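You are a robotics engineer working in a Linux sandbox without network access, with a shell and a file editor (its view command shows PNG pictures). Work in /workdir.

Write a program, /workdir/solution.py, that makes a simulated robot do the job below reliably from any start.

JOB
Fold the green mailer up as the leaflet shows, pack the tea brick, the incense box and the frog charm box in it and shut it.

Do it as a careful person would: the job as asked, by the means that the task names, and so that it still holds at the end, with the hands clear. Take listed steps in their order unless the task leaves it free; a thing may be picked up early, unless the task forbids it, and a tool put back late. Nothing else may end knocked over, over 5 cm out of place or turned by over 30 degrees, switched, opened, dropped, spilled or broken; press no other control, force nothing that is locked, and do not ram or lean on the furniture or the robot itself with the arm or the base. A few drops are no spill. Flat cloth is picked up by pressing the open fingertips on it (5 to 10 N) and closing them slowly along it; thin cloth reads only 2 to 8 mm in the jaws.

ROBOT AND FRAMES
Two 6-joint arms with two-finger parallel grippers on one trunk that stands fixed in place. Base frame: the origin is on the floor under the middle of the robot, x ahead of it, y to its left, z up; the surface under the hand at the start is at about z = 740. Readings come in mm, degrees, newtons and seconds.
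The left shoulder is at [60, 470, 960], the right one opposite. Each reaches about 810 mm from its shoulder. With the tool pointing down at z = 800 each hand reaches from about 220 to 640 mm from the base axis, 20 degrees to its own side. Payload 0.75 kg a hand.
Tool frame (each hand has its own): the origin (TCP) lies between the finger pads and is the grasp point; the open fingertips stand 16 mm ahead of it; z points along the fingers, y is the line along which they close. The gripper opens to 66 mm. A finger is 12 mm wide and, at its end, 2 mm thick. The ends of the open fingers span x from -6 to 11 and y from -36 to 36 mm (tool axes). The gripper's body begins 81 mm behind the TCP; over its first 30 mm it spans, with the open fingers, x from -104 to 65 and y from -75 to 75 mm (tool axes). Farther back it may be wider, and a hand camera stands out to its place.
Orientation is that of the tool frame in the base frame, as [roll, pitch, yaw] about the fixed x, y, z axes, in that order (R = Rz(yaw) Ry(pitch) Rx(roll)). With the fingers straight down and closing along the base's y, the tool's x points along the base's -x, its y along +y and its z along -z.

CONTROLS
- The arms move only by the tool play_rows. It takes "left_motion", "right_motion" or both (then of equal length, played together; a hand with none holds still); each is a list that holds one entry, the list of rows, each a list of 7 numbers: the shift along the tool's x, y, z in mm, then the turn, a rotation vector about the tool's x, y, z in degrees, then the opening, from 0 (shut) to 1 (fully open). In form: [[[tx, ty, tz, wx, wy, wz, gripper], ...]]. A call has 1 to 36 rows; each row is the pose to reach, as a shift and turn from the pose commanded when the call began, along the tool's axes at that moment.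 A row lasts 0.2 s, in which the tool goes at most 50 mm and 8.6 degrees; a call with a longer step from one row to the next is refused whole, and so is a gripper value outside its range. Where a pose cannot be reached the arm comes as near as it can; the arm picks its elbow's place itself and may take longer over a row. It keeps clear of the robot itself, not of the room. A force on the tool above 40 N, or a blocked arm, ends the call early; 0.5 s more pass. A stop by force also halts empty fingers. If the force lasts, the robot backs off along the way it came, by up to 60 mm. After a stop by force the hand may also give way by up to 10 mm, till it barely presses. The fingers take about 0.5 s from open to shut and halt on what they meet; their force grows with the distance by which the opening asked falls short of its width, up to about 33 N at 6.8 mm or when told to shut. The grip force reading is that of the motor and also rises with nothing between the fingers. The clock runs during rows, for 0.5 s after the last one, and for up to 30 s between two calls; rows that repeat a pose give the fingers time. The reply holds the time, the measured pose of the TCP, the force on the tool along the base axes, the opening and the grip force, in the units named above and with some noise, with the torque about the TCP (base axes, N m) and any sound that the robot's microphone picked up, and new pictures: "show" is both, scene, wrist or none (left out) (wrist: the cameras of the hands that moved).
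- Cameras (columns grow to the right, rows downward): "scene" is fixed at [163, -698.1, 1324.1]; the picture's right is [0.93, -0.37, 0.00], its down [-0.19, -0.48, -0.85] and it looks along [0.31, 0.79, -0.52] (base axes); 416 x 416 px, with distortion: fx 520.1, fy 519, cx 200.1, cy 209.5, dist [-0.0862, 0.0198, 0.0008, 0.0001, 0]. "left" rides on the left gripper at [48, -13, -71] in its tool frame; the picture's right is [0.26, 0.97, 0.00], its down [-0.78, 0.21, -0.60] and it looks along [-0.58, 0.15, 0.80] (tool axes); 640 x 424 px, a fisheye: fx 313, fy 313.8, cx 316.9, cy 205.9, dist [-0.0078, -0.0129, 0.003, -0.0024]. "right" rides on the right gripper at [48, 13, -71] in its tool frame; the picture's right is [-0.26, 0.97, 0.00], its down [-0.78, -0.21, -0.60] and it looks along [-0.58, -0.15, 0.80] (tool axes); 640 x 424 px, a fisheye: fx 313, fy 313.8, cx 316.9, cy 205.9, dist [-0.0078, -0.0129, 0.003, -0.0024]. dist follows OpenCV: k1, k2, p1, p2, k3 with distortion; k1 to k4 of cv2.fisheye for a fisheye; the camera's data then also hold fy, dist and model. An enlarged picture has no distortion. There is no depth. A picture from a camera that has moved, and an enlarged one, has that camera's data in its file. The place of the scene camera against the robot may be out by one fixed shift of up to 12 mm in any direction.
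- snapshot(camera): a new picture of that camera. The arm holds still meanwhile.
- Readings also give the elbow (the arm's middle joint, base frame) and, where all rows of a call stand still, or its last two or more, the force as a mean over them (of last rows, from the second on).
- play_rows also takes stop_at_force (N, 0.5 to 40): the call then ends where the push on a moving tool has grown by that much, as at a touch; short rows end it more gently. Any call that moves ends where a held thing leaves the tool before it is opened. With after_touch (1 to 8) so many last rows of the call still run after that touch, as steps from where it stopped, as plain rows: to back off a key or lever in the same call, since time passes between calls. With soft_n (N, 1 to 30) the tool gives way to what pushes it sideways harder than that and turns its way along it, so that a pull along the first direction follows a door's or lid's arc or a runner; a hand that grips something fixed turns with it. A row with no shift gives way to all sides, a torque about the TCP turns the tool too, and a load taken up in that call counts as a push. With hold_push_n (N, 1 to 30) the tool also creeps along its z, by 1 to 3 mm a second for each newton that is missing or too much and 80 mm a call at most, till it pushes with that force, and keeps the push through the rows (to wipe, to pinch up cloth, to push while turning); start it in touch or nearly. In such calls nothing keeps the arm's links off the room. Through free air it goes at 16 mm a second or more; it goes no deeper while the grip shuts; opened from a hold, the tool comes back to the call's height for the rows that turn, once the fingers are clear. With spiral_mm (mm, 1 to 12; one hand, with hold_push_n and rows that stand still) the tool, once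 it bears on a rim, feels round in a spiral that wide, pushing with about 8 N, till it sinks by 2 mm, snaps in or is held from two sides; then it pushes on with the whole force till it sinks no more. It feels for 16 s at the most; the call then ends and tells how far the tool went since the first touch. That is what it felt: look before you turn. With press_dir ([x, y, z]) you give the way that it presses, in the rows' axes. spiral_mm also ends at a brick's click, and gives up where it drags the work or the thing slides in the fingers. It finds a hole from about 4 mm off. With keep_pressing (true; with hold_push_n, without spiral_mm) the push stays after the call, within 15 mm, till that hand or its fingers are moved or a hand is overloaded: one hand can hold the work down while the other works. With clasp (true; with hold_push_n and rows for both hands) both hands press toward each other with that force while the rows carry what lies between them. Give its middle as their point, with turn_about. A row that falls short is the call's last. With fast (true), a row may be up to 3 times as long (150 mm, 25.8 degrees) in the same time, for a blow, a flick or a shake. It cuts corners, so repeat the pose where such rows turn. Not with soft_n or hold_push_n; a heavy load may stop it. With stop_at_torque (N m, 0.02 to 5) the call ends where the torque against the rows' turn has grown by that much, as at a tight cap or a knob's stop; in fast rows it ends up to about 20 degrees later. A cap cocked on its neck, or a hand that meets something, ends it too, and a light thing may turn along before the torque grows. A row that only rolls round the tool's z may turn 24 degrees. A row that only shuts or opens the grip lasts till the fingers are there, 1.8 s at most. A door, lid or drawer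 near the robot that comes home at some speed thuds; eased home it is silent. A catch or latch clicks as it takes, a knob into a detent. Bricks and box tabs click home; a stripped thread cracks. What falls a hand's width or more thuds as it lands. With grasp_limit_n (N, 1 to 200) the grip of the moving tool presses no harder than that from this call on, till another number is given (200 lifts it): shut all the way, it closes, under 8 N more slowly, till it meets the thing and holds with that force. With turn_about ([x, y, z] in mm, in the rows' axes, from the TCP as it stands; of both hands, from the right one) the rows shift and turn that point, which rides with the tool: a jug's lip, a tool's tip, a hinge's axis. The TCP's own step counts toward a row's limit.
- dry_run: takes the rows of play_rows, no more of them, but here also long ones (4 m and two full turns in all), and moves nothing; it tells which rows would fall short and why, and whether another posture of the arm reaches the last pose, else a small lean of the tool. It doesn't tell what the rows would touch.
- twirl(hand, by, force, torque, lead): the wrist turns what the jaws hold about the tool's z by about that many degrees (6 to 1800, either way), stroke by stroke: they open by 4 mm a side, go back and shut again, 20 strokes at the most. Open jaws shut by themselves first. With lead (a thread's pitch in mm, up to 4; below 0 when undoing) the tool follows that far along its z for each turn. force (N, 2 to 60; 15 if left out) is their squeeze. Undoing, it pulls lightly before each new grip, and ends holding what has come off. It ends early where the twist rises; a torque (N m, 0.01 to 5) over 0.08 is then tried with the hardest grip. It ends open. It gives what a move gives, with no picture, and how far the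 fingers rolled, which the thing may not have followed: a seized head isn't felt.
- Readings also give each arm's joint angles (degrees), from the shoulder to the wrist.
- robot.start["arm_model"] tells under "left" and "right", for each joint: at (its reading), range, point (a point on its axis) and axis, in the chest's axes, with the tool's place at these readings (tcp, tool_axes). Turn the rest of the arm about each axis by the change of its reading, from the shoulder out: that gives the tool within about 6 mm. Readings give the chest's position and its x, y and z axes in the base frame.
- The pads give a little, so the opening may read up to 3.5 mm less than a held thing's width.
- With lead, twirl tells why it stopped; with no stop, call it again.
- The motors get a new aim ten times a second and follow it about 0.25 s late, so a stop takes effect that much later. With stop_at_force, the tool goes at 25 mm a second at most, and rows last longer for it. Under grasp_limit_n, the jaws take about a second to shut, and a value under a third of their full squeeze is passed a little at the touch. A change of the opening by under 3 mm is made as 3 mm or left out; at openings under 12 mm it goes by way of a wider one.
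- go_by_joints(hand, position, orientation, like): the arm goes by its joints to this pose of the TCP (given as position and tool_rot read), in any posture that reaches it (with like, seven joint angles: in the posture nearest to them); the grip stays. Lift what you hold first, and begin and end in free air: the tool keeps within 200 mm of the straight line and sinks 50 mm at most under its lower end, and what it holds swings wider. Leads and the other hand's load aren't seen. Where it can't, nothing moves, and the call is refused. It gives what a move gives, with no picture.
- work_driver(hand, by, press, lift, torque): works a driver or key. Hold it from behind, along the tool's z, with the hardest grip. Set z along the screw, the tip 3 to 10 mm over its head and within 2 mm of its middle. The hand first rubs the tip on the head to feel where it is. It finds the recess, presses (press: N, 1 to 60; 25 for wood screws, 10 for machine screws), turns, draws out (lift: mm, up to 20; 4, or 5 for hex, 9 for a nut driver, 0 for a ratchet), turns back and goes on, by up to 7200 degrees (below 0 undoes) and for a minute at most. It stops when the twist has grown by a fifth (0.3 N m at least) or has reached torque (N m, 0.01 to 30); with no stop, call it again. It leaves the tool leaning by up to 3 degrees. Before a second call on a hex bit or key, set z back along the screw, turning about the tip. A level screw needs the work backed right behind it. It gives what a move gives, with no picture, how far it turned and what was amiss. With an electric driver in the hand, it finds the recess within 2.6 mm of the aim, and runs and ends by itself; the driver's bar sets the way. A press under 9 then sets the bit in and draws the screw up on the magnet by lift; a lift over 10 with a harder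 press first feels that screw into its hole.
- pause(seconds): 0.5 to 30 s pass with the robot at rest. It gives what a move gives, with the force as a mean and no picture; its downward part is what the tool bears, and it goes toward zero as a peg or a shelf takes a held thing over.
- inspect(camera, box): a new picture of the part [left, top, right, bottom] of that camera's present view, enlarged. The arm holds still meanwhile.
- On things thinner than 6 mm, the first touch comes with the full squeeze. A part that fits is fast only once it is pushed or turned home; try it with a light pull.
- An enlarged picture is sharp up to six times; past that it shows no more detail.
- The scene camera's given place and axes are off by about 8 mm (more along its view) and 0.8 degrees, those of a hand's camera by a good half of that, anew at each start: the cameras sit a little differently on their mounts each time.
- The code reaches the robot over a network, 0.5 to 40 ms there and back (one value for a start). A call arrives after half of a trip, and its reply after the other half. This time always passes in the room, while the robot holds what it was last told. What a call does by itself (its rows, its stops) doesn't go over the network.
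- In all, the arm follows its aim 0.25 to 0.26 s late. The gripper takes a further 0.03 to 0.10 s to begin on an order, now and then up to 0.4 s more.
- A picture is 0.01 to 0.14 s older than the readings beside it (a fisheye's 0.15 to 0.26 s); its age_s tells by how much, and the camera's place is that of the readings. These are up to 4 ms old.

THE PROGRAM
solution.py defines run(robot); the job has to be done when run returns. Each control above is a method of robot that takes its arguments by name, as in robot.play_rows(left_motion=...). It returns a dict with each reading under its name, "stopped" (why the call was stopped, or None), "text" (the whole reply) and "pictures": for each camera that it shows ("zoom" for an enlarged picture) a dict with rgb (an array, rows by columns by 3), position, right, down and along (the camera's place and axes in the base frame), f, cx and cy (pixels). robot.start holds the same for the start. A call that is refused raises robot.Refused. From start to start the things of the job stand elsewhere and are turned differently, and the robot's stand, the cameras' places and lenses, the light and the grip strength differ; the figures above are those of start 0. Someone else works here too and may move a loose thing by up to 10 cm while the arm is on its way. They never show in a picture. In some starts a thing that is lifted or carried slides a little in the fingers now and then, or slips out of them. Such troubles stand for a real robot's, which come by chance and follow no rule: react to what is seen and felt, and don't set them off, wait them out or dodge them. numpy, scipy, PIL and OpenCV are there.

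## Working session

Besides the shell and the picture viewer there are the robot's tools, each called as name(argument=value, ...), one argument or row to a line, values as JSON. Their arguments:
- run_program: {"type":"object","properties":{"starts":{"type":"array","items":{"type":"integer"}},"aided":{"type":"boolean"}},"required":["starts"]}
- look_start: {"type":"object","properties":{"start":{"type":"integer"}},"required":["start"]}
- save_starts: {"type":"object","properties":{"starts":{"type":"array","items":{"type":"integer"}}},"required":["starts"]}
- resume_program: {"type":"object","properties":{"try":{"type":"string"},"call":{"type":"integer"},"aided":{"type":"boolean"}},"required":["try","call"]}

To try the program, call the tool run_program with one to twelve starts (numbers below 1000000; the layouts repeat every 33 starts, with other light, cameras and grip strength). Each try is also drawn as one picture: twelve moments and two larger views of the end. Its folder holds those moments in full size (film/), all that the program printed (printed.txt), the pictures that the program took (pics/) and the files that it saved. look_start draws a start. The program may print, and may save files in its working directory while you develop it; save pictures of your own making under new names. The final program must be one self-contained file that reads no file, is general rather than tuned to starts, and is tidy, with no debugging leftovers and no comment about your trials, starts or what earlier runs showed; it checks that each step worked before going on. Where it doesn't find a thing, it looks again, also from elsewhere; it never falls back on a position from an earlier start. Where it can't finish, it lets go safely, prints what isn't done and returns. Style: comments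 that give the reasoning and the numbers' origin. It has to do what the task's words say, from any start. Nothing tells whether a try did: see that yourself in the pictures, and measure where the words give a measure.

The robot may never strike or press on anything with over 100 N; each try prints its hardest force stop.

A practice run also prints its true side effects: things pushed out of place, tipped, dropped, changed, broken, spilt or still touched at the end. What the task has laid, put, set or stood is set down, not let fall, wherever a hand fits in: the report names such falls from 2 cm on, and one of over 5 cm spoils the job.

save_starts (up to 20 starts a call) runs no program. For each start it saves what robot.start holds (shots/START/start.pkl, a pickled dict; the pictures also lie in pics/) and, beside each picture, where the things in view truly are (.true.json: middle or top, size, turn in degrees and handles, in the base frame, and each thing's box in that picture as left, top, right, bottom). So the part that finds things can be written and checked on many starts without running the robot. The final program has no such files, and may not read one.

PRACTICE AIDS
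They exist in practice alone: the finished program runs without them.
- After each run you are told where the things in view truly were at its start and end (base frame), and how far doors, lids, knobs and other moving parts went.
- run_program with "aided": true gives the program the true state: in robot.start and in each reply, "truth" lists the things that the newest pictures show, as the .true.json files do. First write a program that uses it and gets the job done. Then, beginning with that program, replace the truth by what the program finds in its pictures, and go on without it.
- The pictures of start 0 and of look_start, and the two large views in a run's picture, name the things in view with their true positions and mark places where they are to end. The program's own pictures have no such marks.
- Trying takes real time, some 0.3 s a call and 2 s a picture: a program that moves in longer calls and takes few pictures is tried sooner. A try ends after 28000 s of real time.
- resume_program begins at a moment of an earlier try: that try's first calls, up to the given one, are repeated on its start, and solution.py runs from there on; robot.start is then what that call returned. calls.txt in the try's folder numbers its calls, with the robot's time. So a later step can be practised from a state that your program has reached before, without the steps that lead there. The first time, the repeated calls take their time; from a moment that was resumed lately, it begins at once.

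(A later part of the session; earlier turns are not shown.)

View /workdir/tmp/leaf.png

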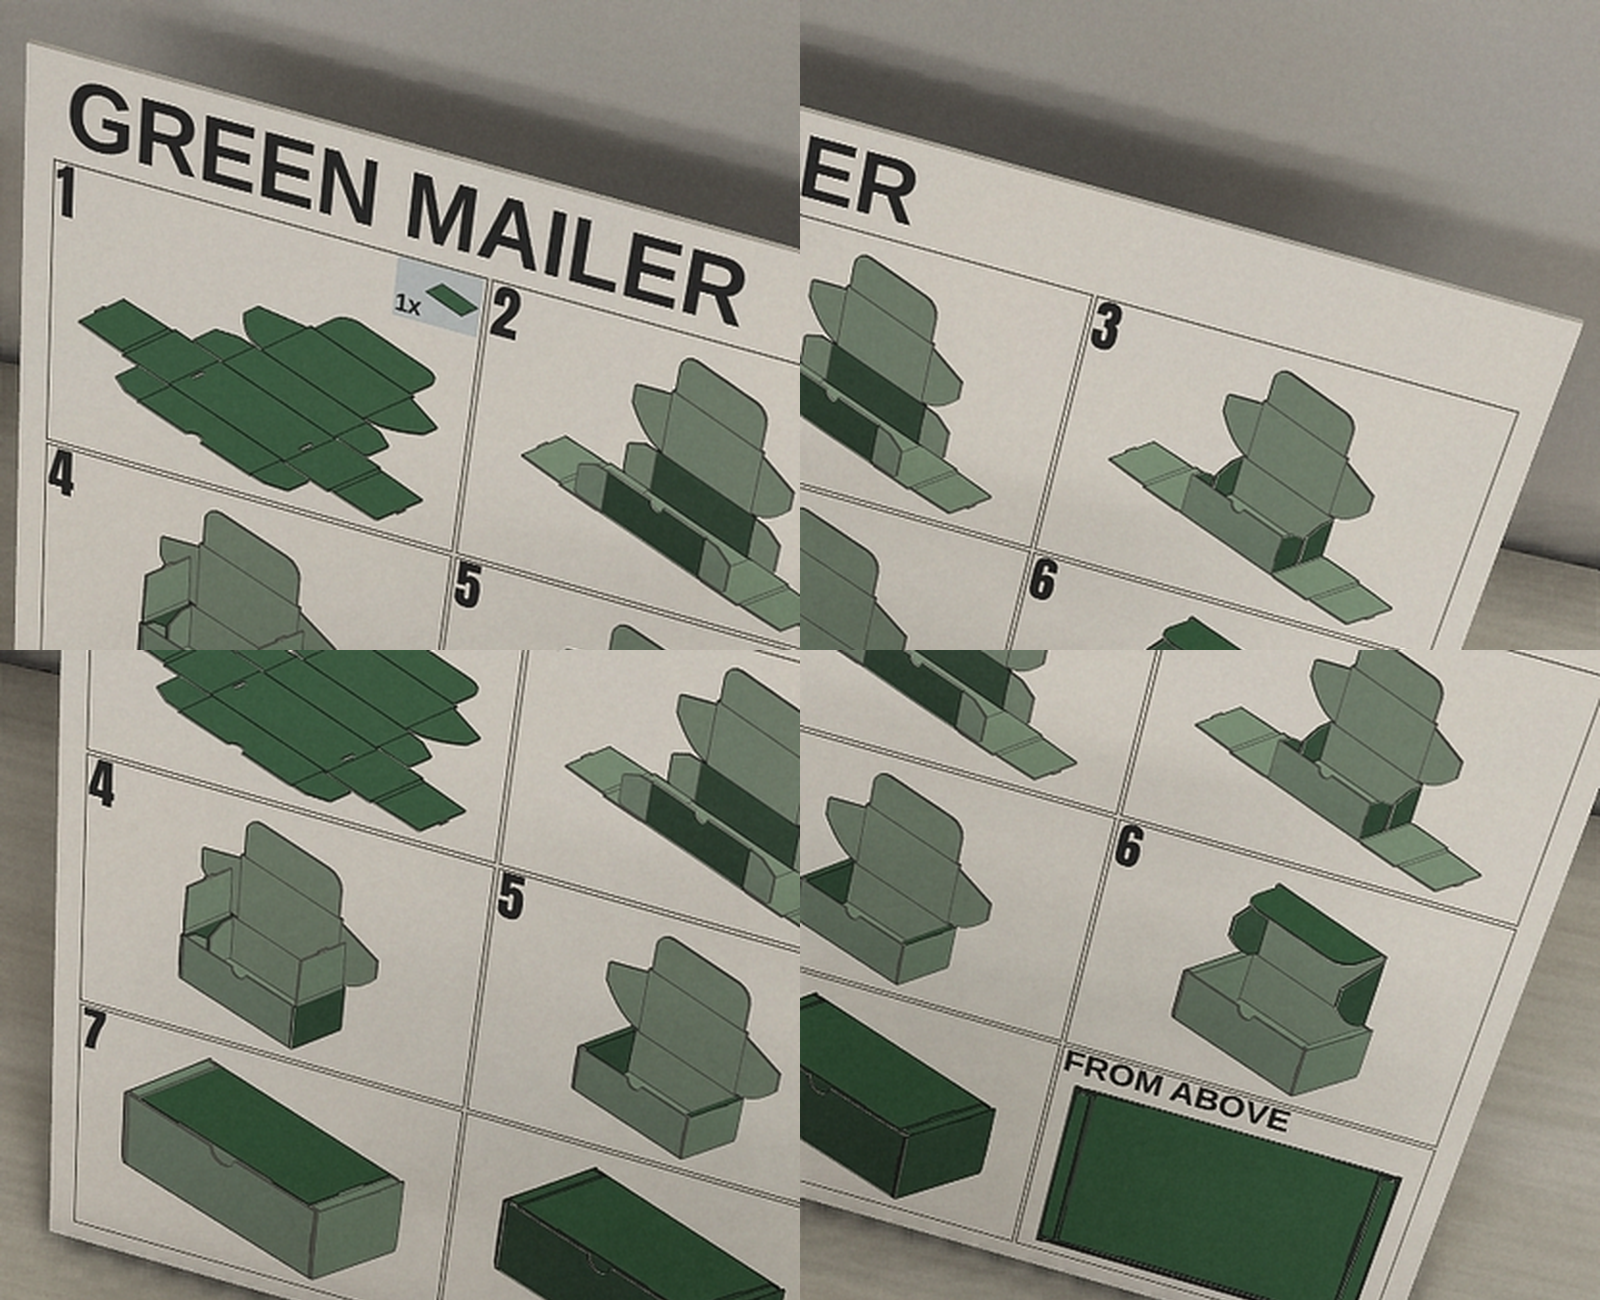

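```bash
cd /workdir; cat > tmp/geo.py <<'EOF'
import json,glob,numpy as np
from collections import defaultdict
D=defaultdict(lambda: defaultdict(list))
for s in range(33):
    T={}
    for c in ['scene','left','right']:
        for t in json.load(open(f'shots/{s}/pics/000_{c}.true.json'))['things']:
            T[t['name']]=t
    m=T['green mailer']; a=np.radians(m['yaw']+90)
    R=np.array([[np.cos(a),-np.sin(a),0],[np.sin(a),np.cos(a),0],[0,0,1]])
    c=np.array(m['centre']); c[2]=740
    for n,t in T.items():
        if not n.startswith('green'): continue
        for k in ['centre','pivot','top']:
            if k in t: D[n][k].append(R.T@(np.array(t[k])-c))
        if 'handles' in t: D[n]['handle'].append(R.T@(np.array(t['handles'][0])-c))
        if 'axis' in t: D[n]['axis'].append(R.T@np.array(t['axis']))
for n in sorted(D):
    print(n[13:], len(D[n].get('centre',[])), *[f"{k}={np.round(np.mean(v,0),1)}" for k,v in D[n].items() if len(v)])
EOF
python3 tmp/geo.py; python3 - <<'EOF'
import pickle,numpy as np
for s in range(0,33,2):
    st=pickle.load(open(f'/workdir/shots/{s}/start.pkl','rb'))
    p=st['pictures']
    print(s, st['left_position'], st['right_position'], st['chest position'], p['scene']['position'], p['scene']['f'], p['left']['f'], st['arm_model']['left']['point'][1])
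EOF
```

```text
 33 centre=[0. 0. 1.]
back wall 21 centre=[84.   0.1  1. ] pivot=[50.4  0.   1. ] axis=[ 0. -1.  0.]
front wall 15 centre=[-83.9  -0.2   1. ] pivot=[-50.6  -0.2   1. ] axis=[-0.  1.  0.]
inside 0 top=[ 4. -0.  3.]
left back ear 28 centre=[ 82.4 107.1   1. ] pivot=[84.6 84.8  1. ] handle=[ 78.5 123.3   1. ] axis=[1. 0. 0.]
left front ear 26 centre=[-82.8 107.    1. ] pivot=[-85.   84.8   1. ] handle=[-79.  123.2   1. ] axis=[1. 0. 0.]
left inner wall 24 centre=[ -0.4 194.5   1. ] pivot=[ -0.3 162.    1. ] handle=[ -0.5 220.1   1. ] axis=[1. 0. 0.]
left lid wing 15 centre=[165.8 101.5   1. ] pivot=[164.7  77.2   1. ] handle=[174.9 127.    1. ] axis=[1. 0. 0.]
left outer wall 32 centre=[ -0.3 121.8   1. ] pivot=[-0.2 88.2  1. ] axis=[1. 0. 0.]
left wall top 30 centre=[ -0.3 158.9   1. ] pivot=[ -0.3 155.2   1. ] axis=[1. 0. 0.]
lid 17 centre=[166.6   0.2   1. ] pivot=[1.176e+02 1.000e-01 1.000e+00] axis=[ 0. -1.  0.]
right back ear 26 centre=[  82.5 -107.1    1. ] pivot=[ 84.6 -85.    1. ] handle=[  78.7 -123.4    1. ] axis=[-1. -0.  0.]
right front ear 14 centre=[ -82.8 -107.1    1. ] pivot=[-84.8 -84.9   1. ] handle=[ -78.8 -123.5    1. ] axis=[-1. -0.  0.]
right inner wall 28 centre=[ 1.000e-01 -1.948e+02  1.000e+00] pivot=[   0.2 -162.1    1. ] handle=[ 2.000e-01 -2.202e+02  1.000e+00] axis=[-1. -0.  0.]
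right lid wing 19 centre=[ 165.7 -101.6    1. ] pivot=[164.7 -77.    1. ] handle=[ 174.9 -127.     1. ] axis=[-1. -0.  0.]
right outer wall 22 centre=[-1.000e-01 -1.222e+02  1.000e+00] pivot=[ -0.1 -88.3   1. ] axis=[-1. -0.  0.]
right wall top 26 centre=[ 1.000e-01 -1.588e+02  1.000e+00] pivot=[ 1.000e-01 -1.553e+02  1.000e+00] axis=[-1. -0.  0.]
tuck flap 7 centre=[245.1   0.7   1. ] pivot=[215.    0.8   1. ] handle=[267.3   0.8   1. ] axis=[ 0. -1.  0.]
0 [334.1, 115.7, 981.4] [381.2, -171.9, 969.2] [0.0, -0.2, 960.0] [ 163.  -698.1 1324.1] 520.1 313.0 [60.0, 470.0, 0.0]
2 [286.2, 46.4, 1073.5] [338.3, -306.9, 1027.5] [0.2, -0.1, 960.2] [ 175.3 -153.7 1786.2] 358.5 313.0 [60.0, 470.0, 0.0]
4 [279.1, 78.0, 1074.6] [328.5, -259.3, 1071.5] [0.1, 0.0, 960.0] [  50.1 -928.8 1653.2] 520.1 313.0 [60.0, 470.0, 0.0]
6 [333.0, 121.4, 1055.8] [373.4, -242.9, 1067.6] [0.1, 0.1, 959.8] [ -41.5  109.5 2070.4] 520.1 313.0 [60.0, 470.0, 0.0]
8 [314.9, 161.6, 1068.3] [312.8, -167.5, 1044.4] [-0.1, -0.1, 959.9] [ 283.7  662.7 1442.5] 379.1 313.0 [60.0, 470.0, 0.0]
10 [403.4, 286.4, 981.1] [331.2, -125.7, 1014.2] [-0.2, -0.1, 960.0] [-106.1 1114.8 2016.6] 520.1 313.0 [60.0, 470.0, 0.0]
12 [331.8, 124.4, 1020.2] [424.0, -220.2, 987.2] [0.1, 0.1, 960.3] [ -80.9 -372.3 1480.1] 431.9 313.0 [60.0, 470.0, 0.0]
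14 [332.0, 123.4, 986.8] [367.5, -199.5, 1033.9] [-0.0, 0.1, 960.0] [  44.8 -372.  1587.1] 379.1 313.0 [60.0, 470.0, 0.0]
16 [354.3, 15.1, 1012.1] [446.7, -395.0, 1032.6] [0.1, 0.0, 960.1] [-588.3 1206.8 2215.2] 520.1 313.0 [60.0, 470.0, 0.0]
18 [346.6, 71.6, 978.1] [343.8, -238.0, 1034.9] [-0.0, 0.0, 960.1] [ 297.3  520.2 1542.7] 356.8 313.0 [60.0, 470.0, 0.0]
20 [339.8, 100.1, 1036.0] [418.9, -342.7, 1071.7] [-0.1, -0.0, 960.1] [-198.9 -882.  2119.8] 520.1 313.0 [60.0, 470.0, 0.0]
22 [390.8, 148.3, 971.2] [415.9, -278.5, 1042.7] [-0.1, 0.2, 960.0] [-132.3  441.2 1320.2] 429.6 313.0 [60.0, 470.0, 0.0]
24 [282.6, 66.4, 1064.9] [427.2, -270.2, 988.4] [-0.0, -0.0, 960.0] [  74.3  845.2 1604.7] 517.7 313.0 [60.0, 470.0, 0.0]
26 [290.4, 9.4, 1061.7] [443.2, -371.8, 1045.1] [-0.0, -0.2, 959.9] [  79.8  857.  1537.4] 513.9 313.0 [60.0, 470.0, 0.0]
28 [369.2, 195.9, 1007.8] [336.6, -108.3, 985.3] [0.2, 0.0, 960.0] [-255.2 -715.5 2145.6] 520.1 313.0 [60.0, 470.0, 0.0]
30 [335.0, 113.9, 1027.7] [422.0, -220.6, 970.4] [0.2, -0.1, 959.9] [  17.4  927.3 1586.3] 508.3 313.0 [60.0, 470.0, 0.0]
32 [391.6, 145.6, 966.0] [265.1, -117.6, 1075.4] [-0.1, -0.1, 959.9] [ 114.  -633.  1339.2] 427.3 313.0 [60.0, 470.0, 0.0]
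```

View /workdir/runs/003_start2/film.png

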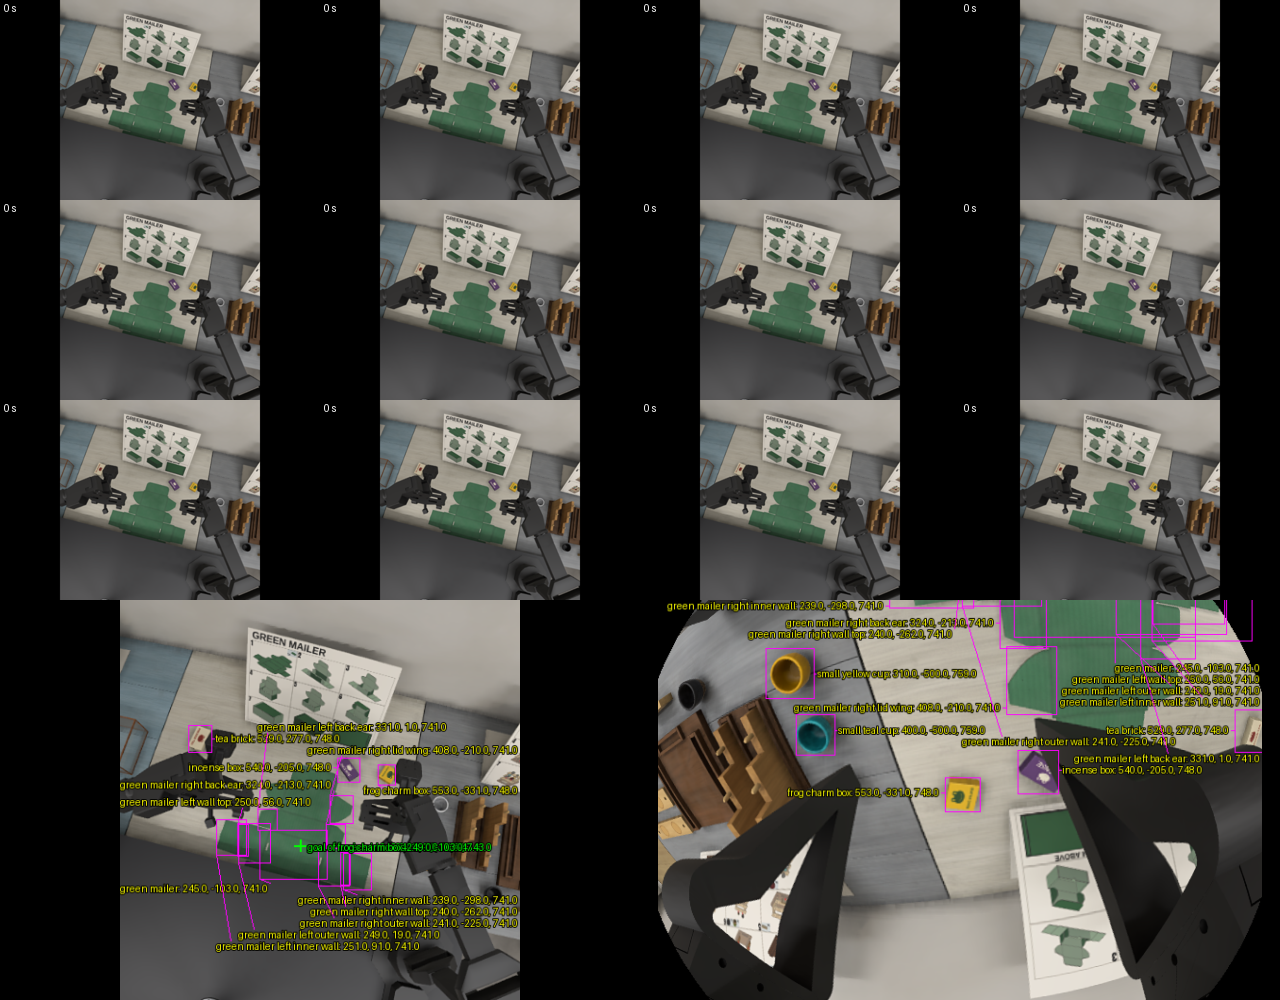

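```bash
mkdir -p /workdir/dev && cd /workdir/dev && cat > base.py <<'EOF'
import numpy as np, pickle, cv2
from scipy.spatial.transform import Rotation as Rot
from PIL import Image
np.set_printoptions(precision=1, suppress=True, linewidth=200)
DOWN=np.diag([-1.,1.,-1.])
def rv(v): return Rot.from_rotvec(np.radians(np.asarray(v,float))).as_matrix()
def vr(R): return np.degrees(Rot.from_matrix(R).as_rotvec())
def rx(a): return rv([a,0,0])
def ry(a): return rv([0,a,0])
def rz(a): return rv([0,0,a])
def eul(e): return Rot.from_euler('xyz',e,degrees=True).as_matrix()
def V(*a): return np.array(a,float)
HANDS=('left','right')
class Rig:
    def __init__(s,robot,state=None):
        s.r=robot; s.last=robot.start; s.log=[]; s.n=0
        s.cmd={h:[np.array(s.last[h+'_position'],float),eul(s.last[h+'_tool_rot']),s.last[h+'_finger_gap']/66] for h in HANDS}
        s.T={}
        s.rec('start',robot.start)
    def rec(s,tag,r):
        d={k:v for k,v in r.items()}
        d['tag']=tag; d['cmd']={h:[np.array(c[0]),np.array(c[1]),c[2]] for h,c in s.cmd.items()}
        if 'left_position' in r: s.last=r
        d['last']={k:v for k,v in s.last.items() if k not in('pictures','truth','text')}
        s.log.append(d)
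        for t in r.get('truth') or []: s.T[t['name'].replace('green mailer ','')]=t
    def save(s): pickle.dump(s.log,open('log.pkl','wb'))
    def pos(s,h): return np.array(s.last[h+'_position'],float)
    def rot(s,h): return eul(s.last[h+'_tool_rot'])
    def force(s,h): return np.array(s.last[h+'_wrist_force'],float)
    def play(s,paths,tag='',**kw):
        n=max(len(p) for p in paths.values())
        paths={h:list(p)+[p[-1]]*(n-len(p)) for h,p in paths.items()}
        for i in range(0,n,36):
            a={}
            for h,path in paths.items():
                p0,R0,g0=s.cmd[h]
                a[h+'_motion']=[[[*map(float,R0.T@(p-p0)),*map(float,vr(R0.T@R)),float(np.clip(g,0,1))] for p,R,g in path[i:i+36]]]
            k=dict(kw)
            if i+36<n: k.pop('show',None)
            r=s.r.play_rows(**a,**k); s.n+=1
            for h,path in paths.items(): s.cmd[h]=list(path[min(i+36,n)-1])
            s.rec(tag,r)
            if r['stopped']:
                print('STOP',tag,r['stopped'])
                for h in paths: s.cmd[h][0]=s.pos(h); s.cmd[h][1]=s.rot(h)
                return r
        return r
    def line(s,h,way,v=25,w=6):
        out=[]; p0,R0,g0=s.cmd[h]
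        for p,R,g in way:
            p=p0 if p is None else np.asarray(p,float); R=R0 if R is None else R; g=g0 if g is None else g
            d=vr(R0.T@R); n=int(max(1,np.ceil(np.linalg.norm(p-p0)/v),np.ceil(np.linalg.norm(d)/w)))
            out+=[(p0+(p-p0)*k/n,R0@rv(d*k/n),g0+(g-g0)*k/n) for k in range(1,n+1)]
            p0,R0,g0=p,R,g
        return out
    def go(s,left=None,right=None,v=25,w=6,tag='',**kw):
        paths={}
        for h,x in (('left',left),('right',right)):
            if x is None: continue
            if isinstance(x,tuple): x=[x]
            paths[h]=s.line(h,x,v,w)
        return s.play(paths,tag,**kw)
    def snap(s,c,tag=''):
        r=s.r.snapshot(camera=c); s.n+=1; s.rec(tag,r); return r['pictures'][c]
    def zoom(s,c,box,tag=''):
        r=s.r.inspect(camera=c,box=[int(b) for b in box]); s.n+=1; s.rec(tag,r); return r['pictures']['zoom']
    def err(s,h):
        return np.r_[s.pos(h)-s.cmd[h][0], vr(s.rot(h)@s.cmd[h][1].T)]
    def mailer(s):
        t=s.T['green mailer']; c=np.array(t['centre'],float); c[2]=740
        return c,rz(t['yaw']+90)
def project(pic,P):
    P=np.atleast_2d(P); d=P-pic['position']
    x,y,z=d@pic['right'],d@pic['down'],d@pic['along']
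    f=pic['f']; fy=pic.get('fy',f); k=pic.get('dist'); m=pic.get('model')
    if m=='fisheye':
        r=np.hypot(x,y)+1e-9; t=np.arctan2(r,z); td=t*(1+k[0]*t**2+k[1]*t**4+k[2]*t**6+k[3]*t**8)
        u,v=x/r*td,y/r*td
    else:
        u,v=x/z,y/z
        if m=='radial':
            r2=u*u+v*v; s=1+k[0]*r2+k[1]*r2**2+k[4]*r2**3
            u,v=u*s+2*k[2]*u*v+k[3]*(r2+2*u*u), v*s+k[2]*(r2+2*v*v)+2*k[3]*u*v
    return np.c_[f*u+pic['cx'],fy*v+pic['cy']]
def zoom_at(g,P,mm,tag=''):
    sc=g.r.start['pictures'].get('scene') if not hasattr(g,'scene') else g.scene
    uv=project(sc,P)[0]; r=mm*sc['f']/np.linalg.norm(P-sc['position'])
    return g.zoom('scene',[max(0,uv[0]-r),max(0,uv[1]-r),min(416,uv[0]+r),min(416,uv[1]+r)],tag)
EOF
cat > mk.sh <<'EOF'
#!/bin/bash
cd /workdir/dev; cat base.py "$@" > ../solution.py; python3 -m py_compile ../solution.py
EOF
chmod +x mk.sh
cat > e1.py <<'EOF'
def run(robot):
    g=Rig(robot)
    try:
        c,M=g.mailer()
        # straight-down views of the blank with each hand's camera
        look=ry(35)@DOWN
        g.go(right=(V(330,-330,1020),DOWN,1),tag='park')
        for i,(p,R,gr) in enumerate([(V(330,60,1000),look,1),(V(330,60,900),look,0),(V(300,150,880),look,1),(V(420,150,900),look,1),(V(250,60,860),DOWN,0),(V(300,100,900),rx(-30)@rz(-60)@DOWN,0),(V(330,0,900),rx(-40)@DOWN,1)]):
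            r=g.go(left=(p,R,gr),tag=f'L{i}'); e=g.err('left')
            r=robot.pause(seconds=0.5); g.rec('pause',r)
            print(i,e,g.err('left'),g.force('left'),r['left_joint angles'])
            g.snap('left',f'L{i}')
            if i in(4,5,6): zoom_at(g,g.pos('left')+V(0,0,40),110,f'Z{i}')
        print(g.log[-4]['text'])
    finally: g.save()
EOF
./mk.sh e1.py
```

```text
(no output)
```

run_program(
  starts=[9],
  aided=true,
)

```text
start 9: the program ran to its end; ended at 24 s after 25 calls; force stops 0; side effects: none; picture: runs/004_start9/film.png
truly, at the start (base frame, mm): green mailer middle [341.0, -35.0, 741.0], turned -89.0 degrees; tea brick middle [485.0, 315.0, 748.0], turned 140.0 degrees; green mailer inside top [345.0, -35.0, 743.0], turned -89.0 degrees; incense box middle [612.0, -179.0, 748.0], turned 156.0 degrees; frog charm box middle [458.0, -210.0, 748.0], turned -148.0 degrees; green mailer left front ear middle [256.0, 70.0, 741.0], turned to -0.0 degrees (shut 90.0, open 0.0); green mailer left outer wall middle [338.0, 87.0, 741.0], turned to -0.0 degrees (shut 90.0, open 0.0); green mailer left wall top middle [337.0, 124.0, 741.0], turned to -0.0 degrees (shut 90.0, open 0.0); green mailer left inner wall middle [336.0, 160.0, 741.0], turned to -0.0 degrees (shut 90.0, open 0.0); green mailer right front ear middle [261.0, -144.0, 741.0], turned to -0.0 degrees (shut 90.0, open 0.0); green mailer front wall middle [257.0, -37.0, 741.0], turned to -0.0 degrees (shut 90.0, open 0.0); green mailer right outer wall middle [344.0, -157.0, 741.0], turned to -0.0 degrees (shut 90.0, open 0.0); green mailer left back ear middle [421.0, 74.0, 741.0], turned to 0.0 degrees (shut 90.0, open 0.0); green mailer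 right wall top middle [345.0, -194.0, 741.0], turned to -0.0 degrees (shut 90.0, open 0.0); green mailer right inner wall middle [346.0, -230.0, 741.0], turned to -0.0 degrees (shut 90.0, open 0.0); green mailer right back ear middle [426.0, -140.0, 741.0], turned to 0.0 degrees (shut 90.0, open 0.0)
truly, at the end (base frame, mm): green mailer middle [341.0, -35.0, 741.0], turned -89.0 degrees; tea brick middle [485.0, 315.0, 748.0], turned 140.0 degrees; green mailer inside top [345.0, -35.0, 743.0], turned -89.0 degrees; incense box middle [612.0, -179.0, 748.0], turned 156.0 degrees; frog charm box middle [458.0, -210.0, 748.0], turned -148.0 degrees; green mailer left outer wall middle [338.0, 87.0, 741.0], turned to -0.0 degrees (shut 90.0, open 0.0); green mailer front wall middle [257.0, -37.0, 741.0], turned to -0.0 degrees (shut 90.0, open 0.0); green mailer left front ear middle [256.0, 70.0, 741.0], turned to -0.0 degrees (shut 90.0, open 0.0); green mailer back wall middle [425.0, -33.0, 741.0], turned to -0.0 degrees (shut 90.0, open 0.0); green mailer left back ear middle [421.0, 74.0, 741.0], turned to 0.0 degrees (shut 90.0, open 0.0); green mailer left wall top middle [337.0, 124.0, 741.0], turned to -0.0 degrees (shut 90.0, open 0.0); green mailer left inner wall middle [336.0, 160.0, 741.0], turned to -0.0 degrees (shut 90.0, open 0.0); green mailer right outer wall middle [344.0, -157.0, 741.0], turned to -0.0 degrees (shut 90.0, open 0.0); green mailer right front ear middle [261.0, -144.0, 741.0], turned to -0.0 degrees (shut 90.0, open 0.0); green mailer right back ear middle [426.0, -140.0, 741.0], turned to 0.0 degrees (shut 90.0, open 0.0); green mailer lid middle [508.0, -31.0, 741.0], turned to -0.0 degrees (shut 90.0, open 0.0)
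truly, parts that move: green mailer left front ear turns from 90 (shut) to 0 (open) degrees: -0 at the start, -0 to -0 on the way, -0 at the end; green mailer left outer wall turns from 90 (shut) to 0 (open) degrees: -0 at the start, -0 to -0 on the way, -0 at the end; green mailer left wall top turns from 90 (shut) to 0 (open) degrees: -0 at the start, -0 to -0 on the way, -0 at the end; green mailer left inner wall turns from 90 (shut) to 0 (open) degrees: -0 at the start, -0 to -0 on the way, -0 at the end; green mailer right front ear turns from 90 (shut) to 0 (open) degrees: -0 at the start, -0 to -0 on the way, -0 at the end; green mailer front wall turns from 90 (shut) to 0 (open) degrees: -0 at the start, -0 to -0 on the way, -0 at the end; green mailer right outer wall turns from 90 (shut) to 0 (open) degrees: -0 at the start, -0 to -0 on the way, -0 at the end; green mailer left back ear turns from 90 (shut) to 0 (open) degrees: 0 at the start, 0 to 0 on the way, 0 at the end
0 [-1.7  0.1  3.9 -0.2 -0.4 -0.1] [-1.3  0.4  3.7 -0.3 -0.3 -0.1] [ 2.4 -2.4  1.5] [46.9, 48.8, 0.0, 30.7, 29.6, 122.0, 57.8]
1 [ 1.7 -2.9  0.9 -0.1 -0.   0.2] [ 1.7 -3.   0.5 -0.1 -0.   0.3] [ 2.4 -3.2  0.2] [46.9, 50.0, 0.0, 48.3, 26.0, 105.6, 48.7]
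2 [ 0.4 -1.2 -9.1  0.8  1.3  0. ] [-0.1 -0.6 -9.5  0.8  1.2  0. ] [ 5.1 -4.8 -1.5] [42.0, 34.3, 0.0, 84.1, 22.8, 90.6, 36.5]
3 [-1.8 -1.6  1.9 -0.3 -0.1 -0.1] [-1.3 -2.   2.  -0.4 -0.1 -0.1] [-9.8  6.1 -0.8] [34.2, 52.2, 0.0, 43.7, 20.6, 112.6, 37.0]
4 [-0.3 -1.1 -7.8  0.9  0.9  0.1] [-0.3 -1.2 -7.8  0.9  0.7 -0. ] [ 3.3 -6.  -1.8] [65.1, 28.1, 0.0, 90.8, 0.3, 62.2, 64.9]
5 [ 0.4 -1.9 -7.6  0.4  0.5  0. ] [ 0.3 -1.9 -7.4  0.4  0.6  0.1] [ 2.1 -4.9 -2.6] [48.4, 12.1, 0.0, 113.4, 34.0, 36.8, -35.8]
6 [ 0.3  2.5  3.5 -0.1 -0.1 -0.4] [ 0.5  2.   3.7 -0.2  0.  -0.4] [-3.4  4.6  1. ] [51.3, 24.0, 0.0, 96.7, 45.4, 34.8, 18.4]
time: 22.6
left_position: [330.3, 2.5, 903.5]
left_tool_rot: [-139.9, 0.1, 179.6]
left_wrist_force: [-3.6, 4.9, 0.7]
left_ft_torque: [0.06, 0.08, -0.09]
left_finger_gap: 66.0
left_finger_force: 0.0
left_joint angles: [51.3, 24.0, 0.0, 96.8, 45.4, 34.8, 18.2]
left_elbow: [170.0, 331.9, 1210.1]
right_position: [330.0, -331.3, 1016.5]
right_tool_rot: [179.9, -0.8, 179.9]
right_wrist_force: [2.5, 1.2, 0.4]
right_ft_torque: [-0.09, 0.06, -0.02]
right_finger_gap: 66.0
right_finger_force: 0.0
right_joint angles: [26.9, -9.4, 0.0, 108.9, 0.5, 81.2, 26.9]
right_elbow: [69.1, -466.0, 1266.0]
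left joints allow a turn about the tool's z of: [190.0, -150.0]
chest position: [0.0, 0.1, 960.0]
chest axes: [[1.0, 0.0, 0.0], [0.0, 1.0, 0.0], [0.0, 0.0, 1.0]]
```

```bash
cd /workdir; cat > dev/sheet.py <<'EOF'
import sys,glob,os
from PIL import Image,ImageDraw
def sheet(files,out,cols=3,w=None):
    ims=[Image.open(f).convert('RGB') for f in files]
    if w: ims=[i.resize((w,int(i.size[1]*w/i.size[0])),Image.LANCZOS) for i in ims]
    cw=max(i.size[0] for i in ims); ch=max(i.size[1] for i in ims)
    S=Image.new('RGB',(cw*cols,ch*((len(ims)+cols-1)//cols)))
    for k,(im,f) in enumerate(zip(ims,files)):
        S.paste(im,((k%cols)*cw,(k//cols)*ch)); ImageDraw.Draw(S).text(((k%cols)*cw+3,(k//cols)*ch+3),os.path.basename(f),fill=(255,255,0))
    S.save(out)
if __name__=='__main__':
    cols=int(sys.argv[1]); w=int(sys.argv[2]); sheet(sys.argv[3:],'/workdir/tmp/s.png',cols,w or None)
EOF
ls runs/004_start9/pics/*.png; head -5 runs/004_start9/calls.txt; python3 dev/sheet.py 3 0 $(ls runs/004_start9/pics/*.png | grep -v 000_ | tail -9)
```

```text
runs/004_start9/pics/000_left.png
runs/004_start9/pics/000_right.png
runs/004_start9/pics/000_scene.png
runs/004_start9/pics/005_left.png
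runs/004_start9/pics/008_left.png
runs/004_start9/pics/011_left.png
runs/004_start9/pics/015_left.png
runs/004_start9/pics/018_left.png
runs/004_start9/pics/019_zoom.png
runs/004_start9/pics/023_left.png
runs/004_start9/pics/024_zoom.png
runs/004_start9/pics/027_left.png
runs/004_start9/pics/028_zoom.png
1 2.6 s play_rows
2 4.5 s play_rows
3 5.5 s pause
4 5.5 s snapshot
5 6.8 s play_rows
```

View /workdir/tmp/s.png

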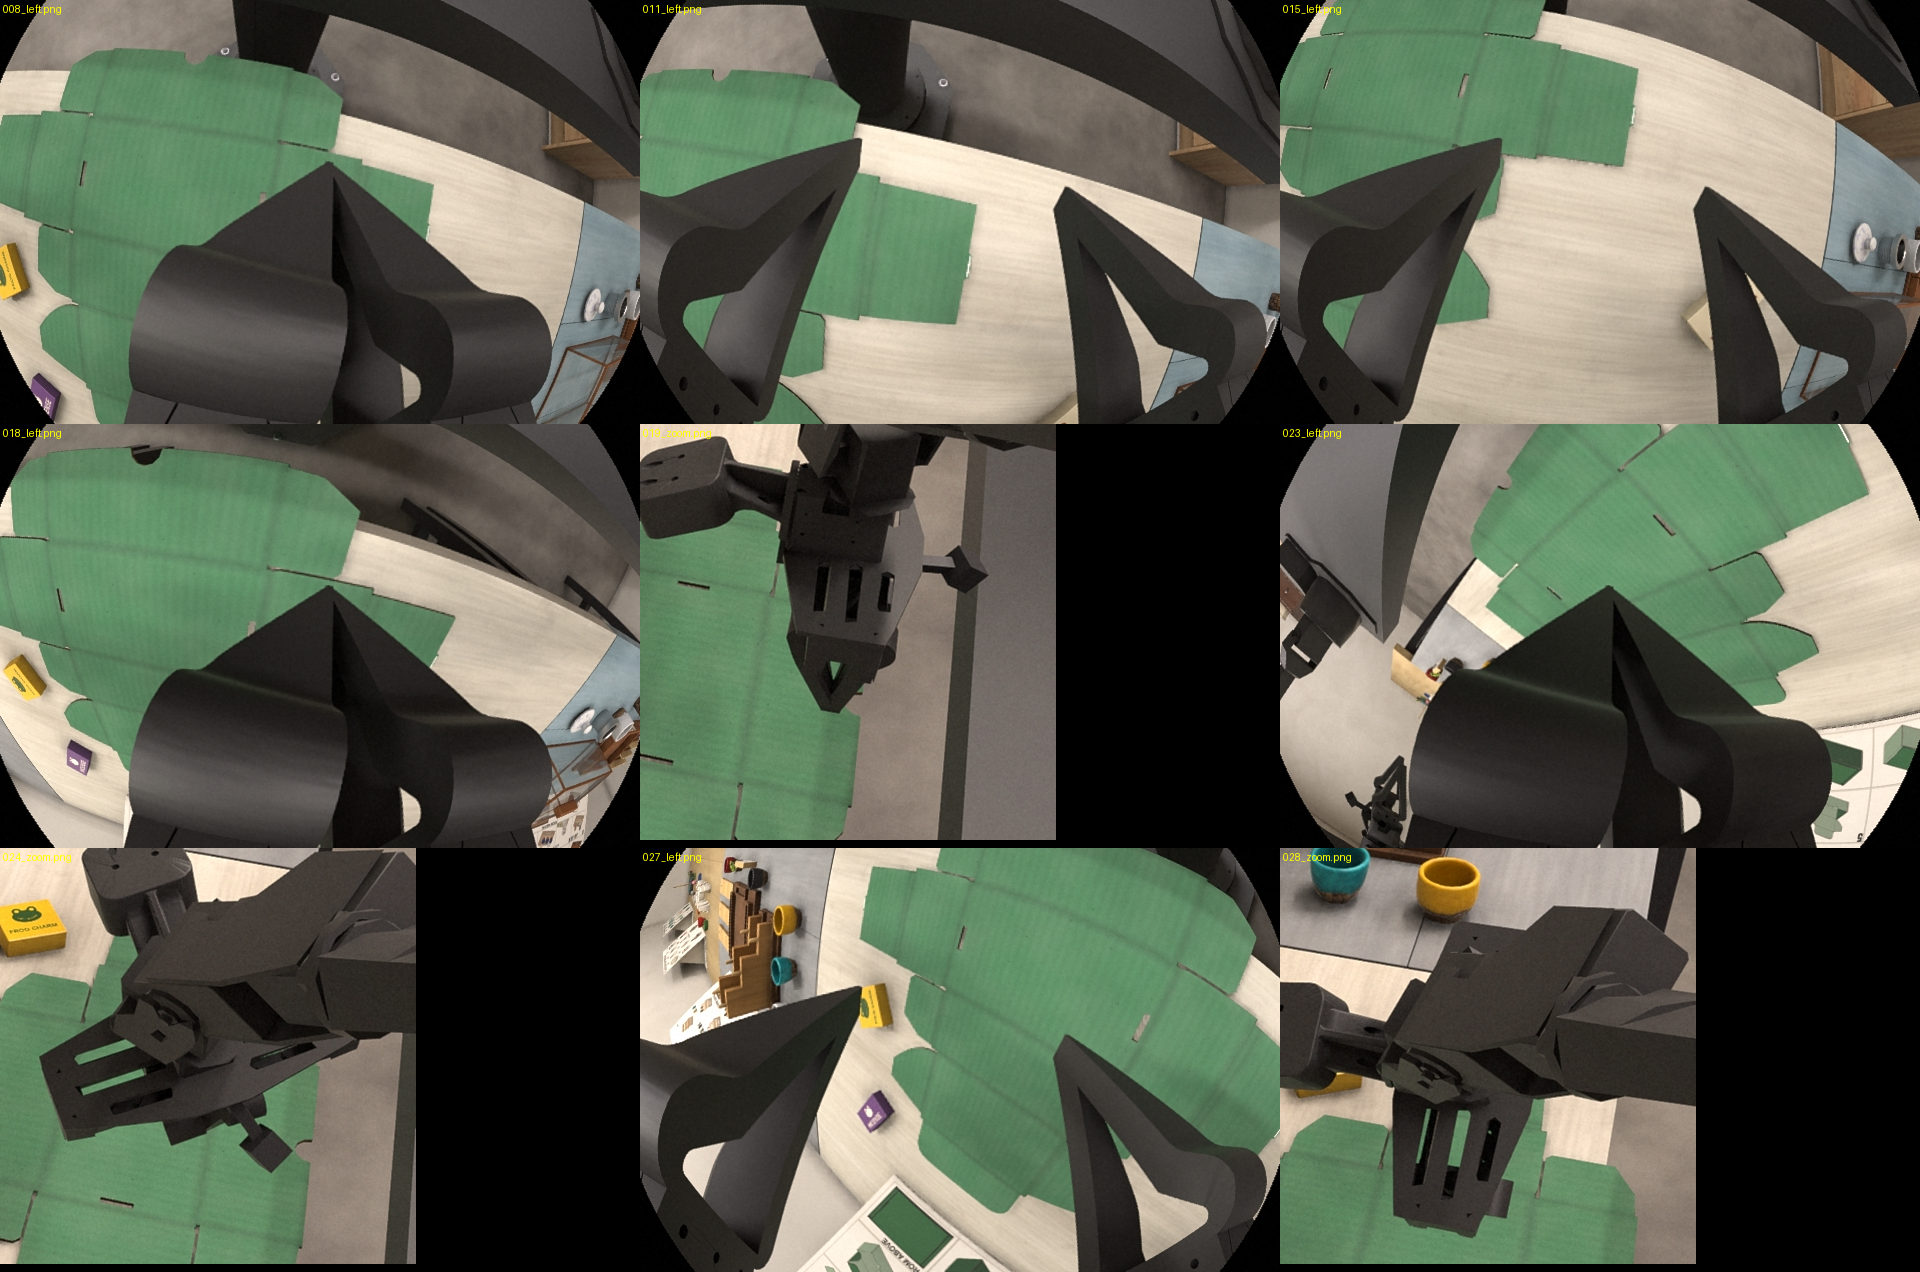

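```bash
cd /workdir; cat > tmp/rect.py <<'EOF'
import sys; sys.path.insert(0,'/workdir/dev')
from base import *
L=pickle.load(open('/workdir/runs/004_start9/log.pkl','rb'))
c=V(341,-35,740); M=rz(1)
def rect(pic,s=1.0,z=1.5,xr=(-160,320),yr=(-280,280)):
    X,Y=np.meshgrid(np.arange(xr[1],xr[0],-1/s),np.arange(yr[1],yr[0],-1/s),indexing='ij')
    P=np.c_[X.ravel(),Y.ravel(),np.full(X.size,z)]@M.T+c
    uv=project(pic,P).astype(np.float32)
    return cv2.remap(pic['rgb'],uv[:,0].reshape(X.shape),uv[:,1].reshape(X.shape),cv2.INTER_CUBIC)
ims=[]
for d in L:
    for k,p in (d.get('pictures') or {}).items():
        if k=='zoom': continue
        im=rect(p).copy()
        for x in(-117.6,-50.5,50.5,117.6,215): cv2.line(im,(280-88,int(320-x)),(280+88,int(320-x)),(255,0,0),1)
        for y in(-227,-162,-88.3,88.3,162,227): cv2.line(im,(int(280-y),320-50),(int(280-y),320+50),(255,0,0),1)
        ims.append(im)
ims=[ims[i] for i in (0,3,4,6,8,9)]
Image.fromarray(np.vstack([np.hstack(ims[:3]),np.hstack(ims[3:6])])).save('/workdir/tmp/s.png')
EOF
python3 tmp/rect.py
```

```text
(no output)
```

View /workdir/tmp/s.png

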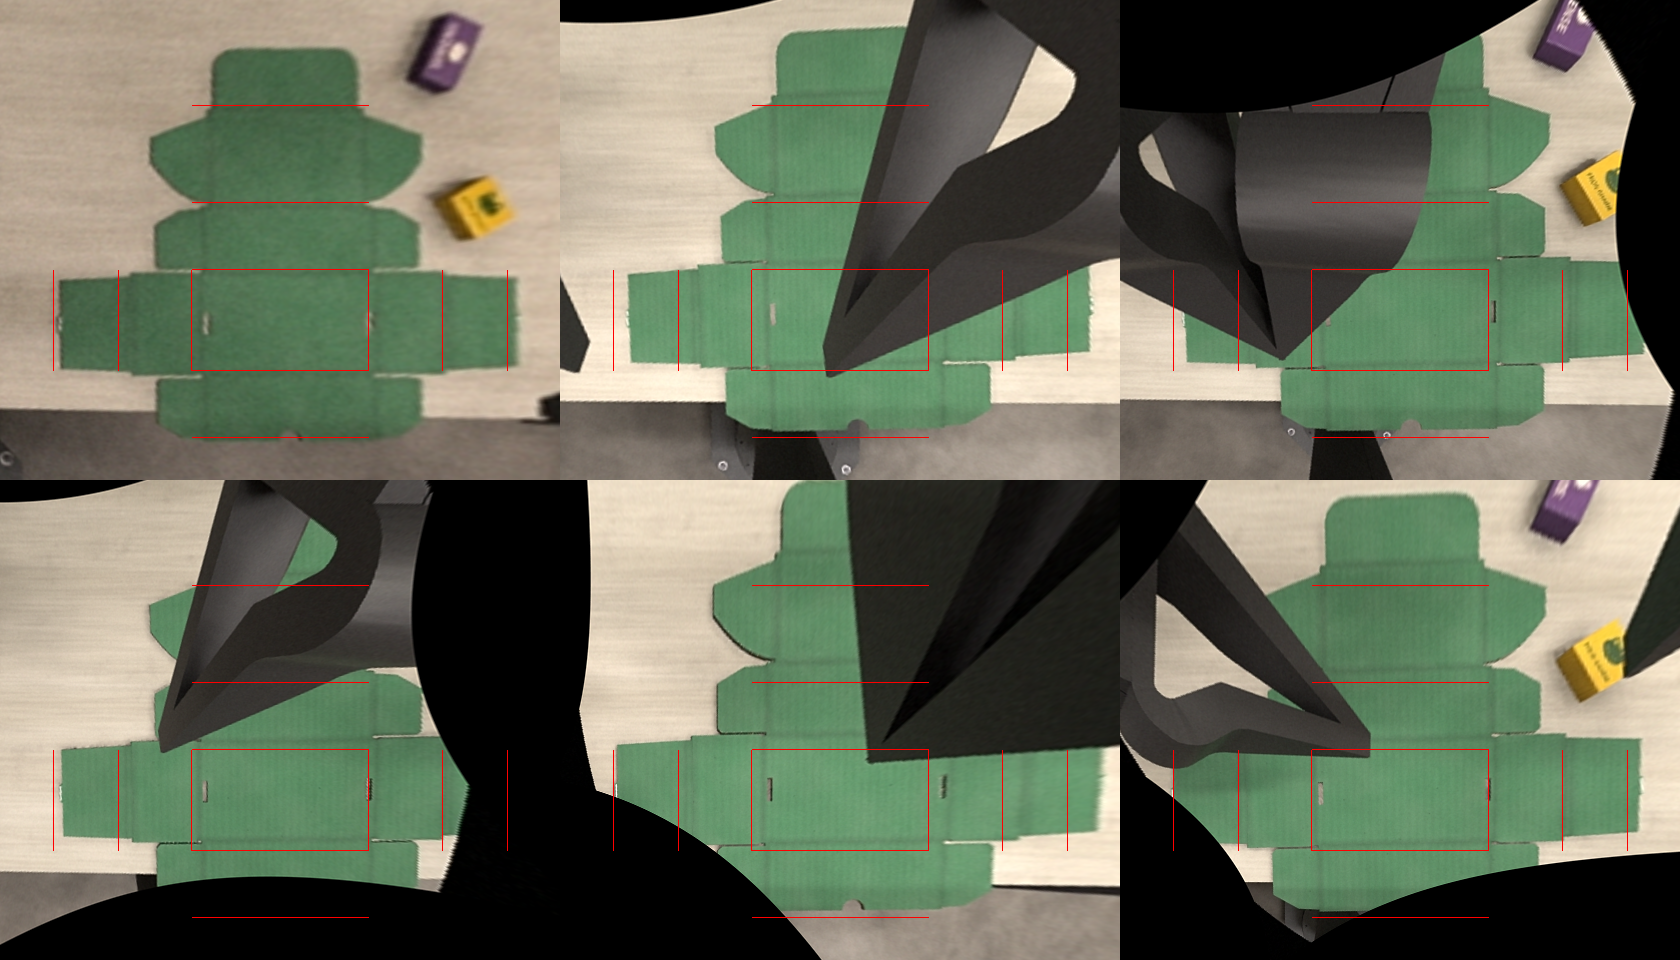

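```bash
cd /workdir/dev; cat > e2.py <<'EOF'
def run(robot):
    g=Rig(robot)
    try:
        c,M=g.mailer()
        g.go(left=(V(330,480,1050),DOWN,1),right=(V(330,-480,1050),DOWN,1),tag='park')
        g.snap('scene')
        zoom_at(g,c+M@V(70,0,0),250,'all')
        for x,y in [(0,0),(0,160),(0,-160),(-70,80),(-70,-80),(90,80),(90,-80),(210,70),(210,-70)]:
            zoom_at(g,c+M@V(x,y,0),85,'part')
        # stiffness: press the shut fingertips on the base
        p=c+V(0,40,0)
        g.go(left=[(p+V(0,0,150),DOWN,0),(p+V(0,0,45),DOWN,0)])
        for z in (35,30,25,20,15,10,5,0,-5,-10,0,10,20,30,40):
            r=g.go(left=[(p+V(0,0,z),DOWN,0)]*3)
            print(z,g.pos('left')-p,vr(g.rot('left')@DOWN.T),g.force('left'))
            if z in(30,15,0,-10): g.snap('left',f'z{z}')
            if r['stopped']: break
    finally: g.save()
EOF
./mk.sh e2.py
```

```text
(no output)
```

run_program(
  starts=[14],
  aided=true,
)

```text
start 14: the program ran to its end; ended at 26 s after 34 calls; force stops 0; side effects: none; picture: runs/005_start14/film.png
truly, at the start (base frame, mm): green mailer middle [336.0, 28.0, 741.0], turned -83.0 degrees; tea brick middle [613.0, 257.0, 748.0], turned -56.0 degrees; green mailer inside top [340.0, 29.0, 743.0], turned -83.0 degrees; incense box middle [611.0, -247.0, 748.0], turned 165.0 degrees; frog charm box middle [409.0, -309.0, 748.0], turned 163.0 degrees; green mailer left outer wall middle [320.0, 149.0, 741.0], turned to -0.0 degrees (shut 90.0, open 0.0); green mailer left wall top middle [316.0, 186.0, 741.0], turned to -0.0 degrees (shut 90.0, open 0.0); green mailer left back ear middle [404.0, 145.0, 741.0], turned to 0.0 degrees (shut 90.0, open 0.0); green mailer left inner wall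 middle [311.0, 221.0, 741.0], turned to -0.0 degrees (shut 90.0, open 0.0); green mailer left front ear middle [240.0, 124.0, 741.0], turned to -0.0 degrees (shut 90.0, open 0.0); green mailer back wall middle [420.0, 39.0, 741.0], turned to -0.0 degrees (shut 90.0, open 0.0); green mailer front wall middle [253.0, 17.0, 741.0], turned to 0.0 degrees (shut 90.0, open 0.0); green mailer left lid wing middle [487.0, 150.0, 741.0], turned to 0.0 degrees (shut 90.0, open 0.0); green mailer right inner wall middle [361.0, -165.0, 741.0], turned to -0.0 degrees (shut 90.0, open 0.0); green mailer right wall top middle [357.0, -129.0, 741.0], turned to -0.0 degrees (shut 90.0, open 0.0); green mailer lid middle [501.0, 50.0, 741.0], turned to -0.0 degrees (shut 90.0, open 0.0)
truly, at the end (base frame, mm): green mailer middle [336.0, 27.0, 742.0], turned -83.0 degrees; tea brick middle [613.0, 257.0, 748.0], turned -56.0 degrees; green mailer inside top [340.0, 28.0, 743.0], turned -83.0 degrees; incense box middle [611.0, -247.0, 748.0], turned 165.0 degrees; frog charm box middle [409.0, -309.0, 748.0], turned 163.0 degrees; green mailer left outer wall middle [321.0, 148.0, 742.0], turned to 0.0 degrees (shut 90.0, open 0.0); green mailer back wall middle [420.0, 38.0, 742.0], turned to -0.0 degrees (shut 90.0, open 0.0); green mailer left back ear middle [405.0, 144.0, 742.0], turned to 0.0 degrees (shut 90.0, open 0.0); green mailer front wall middle [253.0, 17.0, 742.0], turned to 0.0 degrees (shut 90.0, open 0.0); green mailer left front ear middle [241.0, 123.0, 742.0], turned to 0.0 degrees (shut 90.0, open 0.0); green mailer left wall top middle [316.0, 185.0, 742.0], turned to -0.0 degrees (shut 90.0, open 0.0); green mailer left inner wall middle [312.0, 221.0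, 742.0], turned to -0.0 degrees (shut 90.0, open 0.0); green mailer left lid wing middle [488.0, 149.0, 742.0], turned to 0.0 degrees (shut 90.0, open 0.0); green mailer lid middle [502.0, 49.0, 742.0], turned to 0.0 degrees (shut 90.0, open 0.0); green mailer right outer wall middle [352.0, -94.0, 742.0], turned to 0.0 degrees (shut 90.0, open 0.0); green mailer right back ear middle [432.0, -68.0, 742.0], turned to 0.0 degrees (shut 90.0, open 0.0)
truly, parts that move: green mailer left outer wall turns from 90 (shut) to 0 (open) degrees: -0 at the start, -0 to -0 on the way, 0 at the end; green mailer left wall top turns from 90 (shut) to 0 (open) degrees: -0 at the start, -0 to -0 on the way, -0 at the end; green mailer left back ear turns from 90 (shut) to 0 (open) degrees: 0 at the start, 0 to 0 on the way, 0 at the end; green mailer left inner wall turns from 90 (shut) to 0 (open) degrees: -0 at the start, -0 to -0 on the way, -0 at the end; green mailer left front ear turns from 90 (shut) to 0 (open) degrees: -0 at the start, -0 to -0 on the way, 0 at the end; green mailer back wall turns from 90 (shut) to 0 (open) degrees: -0 at the start, -0 to -0 on the way, -0 at the end; green mailer front wall turns from 90 (shut) to 0 (open) degrees: 0 at the start, 0 to 0 on the way, 0 at the end; green mailer left lid wing turns from 90 (shut) to 0 (open) degrees: 0 at the start, 0 to 0 on the way, 0 at the end
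35 [ 1.9 -2.6 43.6] [-0.3 -0.4 -0.3] [0.5 0.3 2. ]
30 [ 2.4 -3.2 39. ] [-0.5 -0.5 -0.3] [ 0.3 -2.3  2.1]
25 [ 2.  -3.  33.6] [-0.4 -0.5 -0.3] [ 0.3 -1.   2.3]
20 [ 1.8 -2.5 28. ] [-0.3 -0.4 -0.3] [-0.2  1.2  1.7]
15 [ 2.2 -3.1 23.4] [-0.5 -0.5 -0.3] [ 0.4 -0.6  1.6]
10 [ 1.8 -2.2 16.9] [-0.2 -0.4 -0.3] [1.  1.  2.6]
5 [ 2.  -2.4 16.5] [-0.3 -0.4 -0.3] [-2.9  5.5 12.1]
0 [ 2.5 -3.1 16.7] [-0.5 -0.6 -0.3] [-4.7  6.8 18. ]
-5 [ 3.5 -4.6 16.5] [-0.9 -0.9 -0.3] [-5.9  8.2 22.4]
-10 [ 4.2 -5.7 16.4] [-1.2 -1.1 -0.3] [-7.3 11.3 26.7]
0 [ 4.1 -6.  16.6] [-1.2 -1.1 -0.3] [-3.1  5.8 14.8]
10 [ 3.1 -4.4 16.8] [-0.8 -0.7 -0.3] [ 2.5 -2.4  5.3]
20 [ 0.7 -0.9 16.9] [ 0.2 -0.1 -0.3] [ 3.3 -3.5 -1. ]
30 [-2.   2.2 17.1] [ 1.1  0.6 -0.3] [ 2.8 -5.4 -3.4]
40 [-2.4  2.5 26.8] [ 1.2  0.6 -0.3] [ 3.7 -5.3 -2.8]
```

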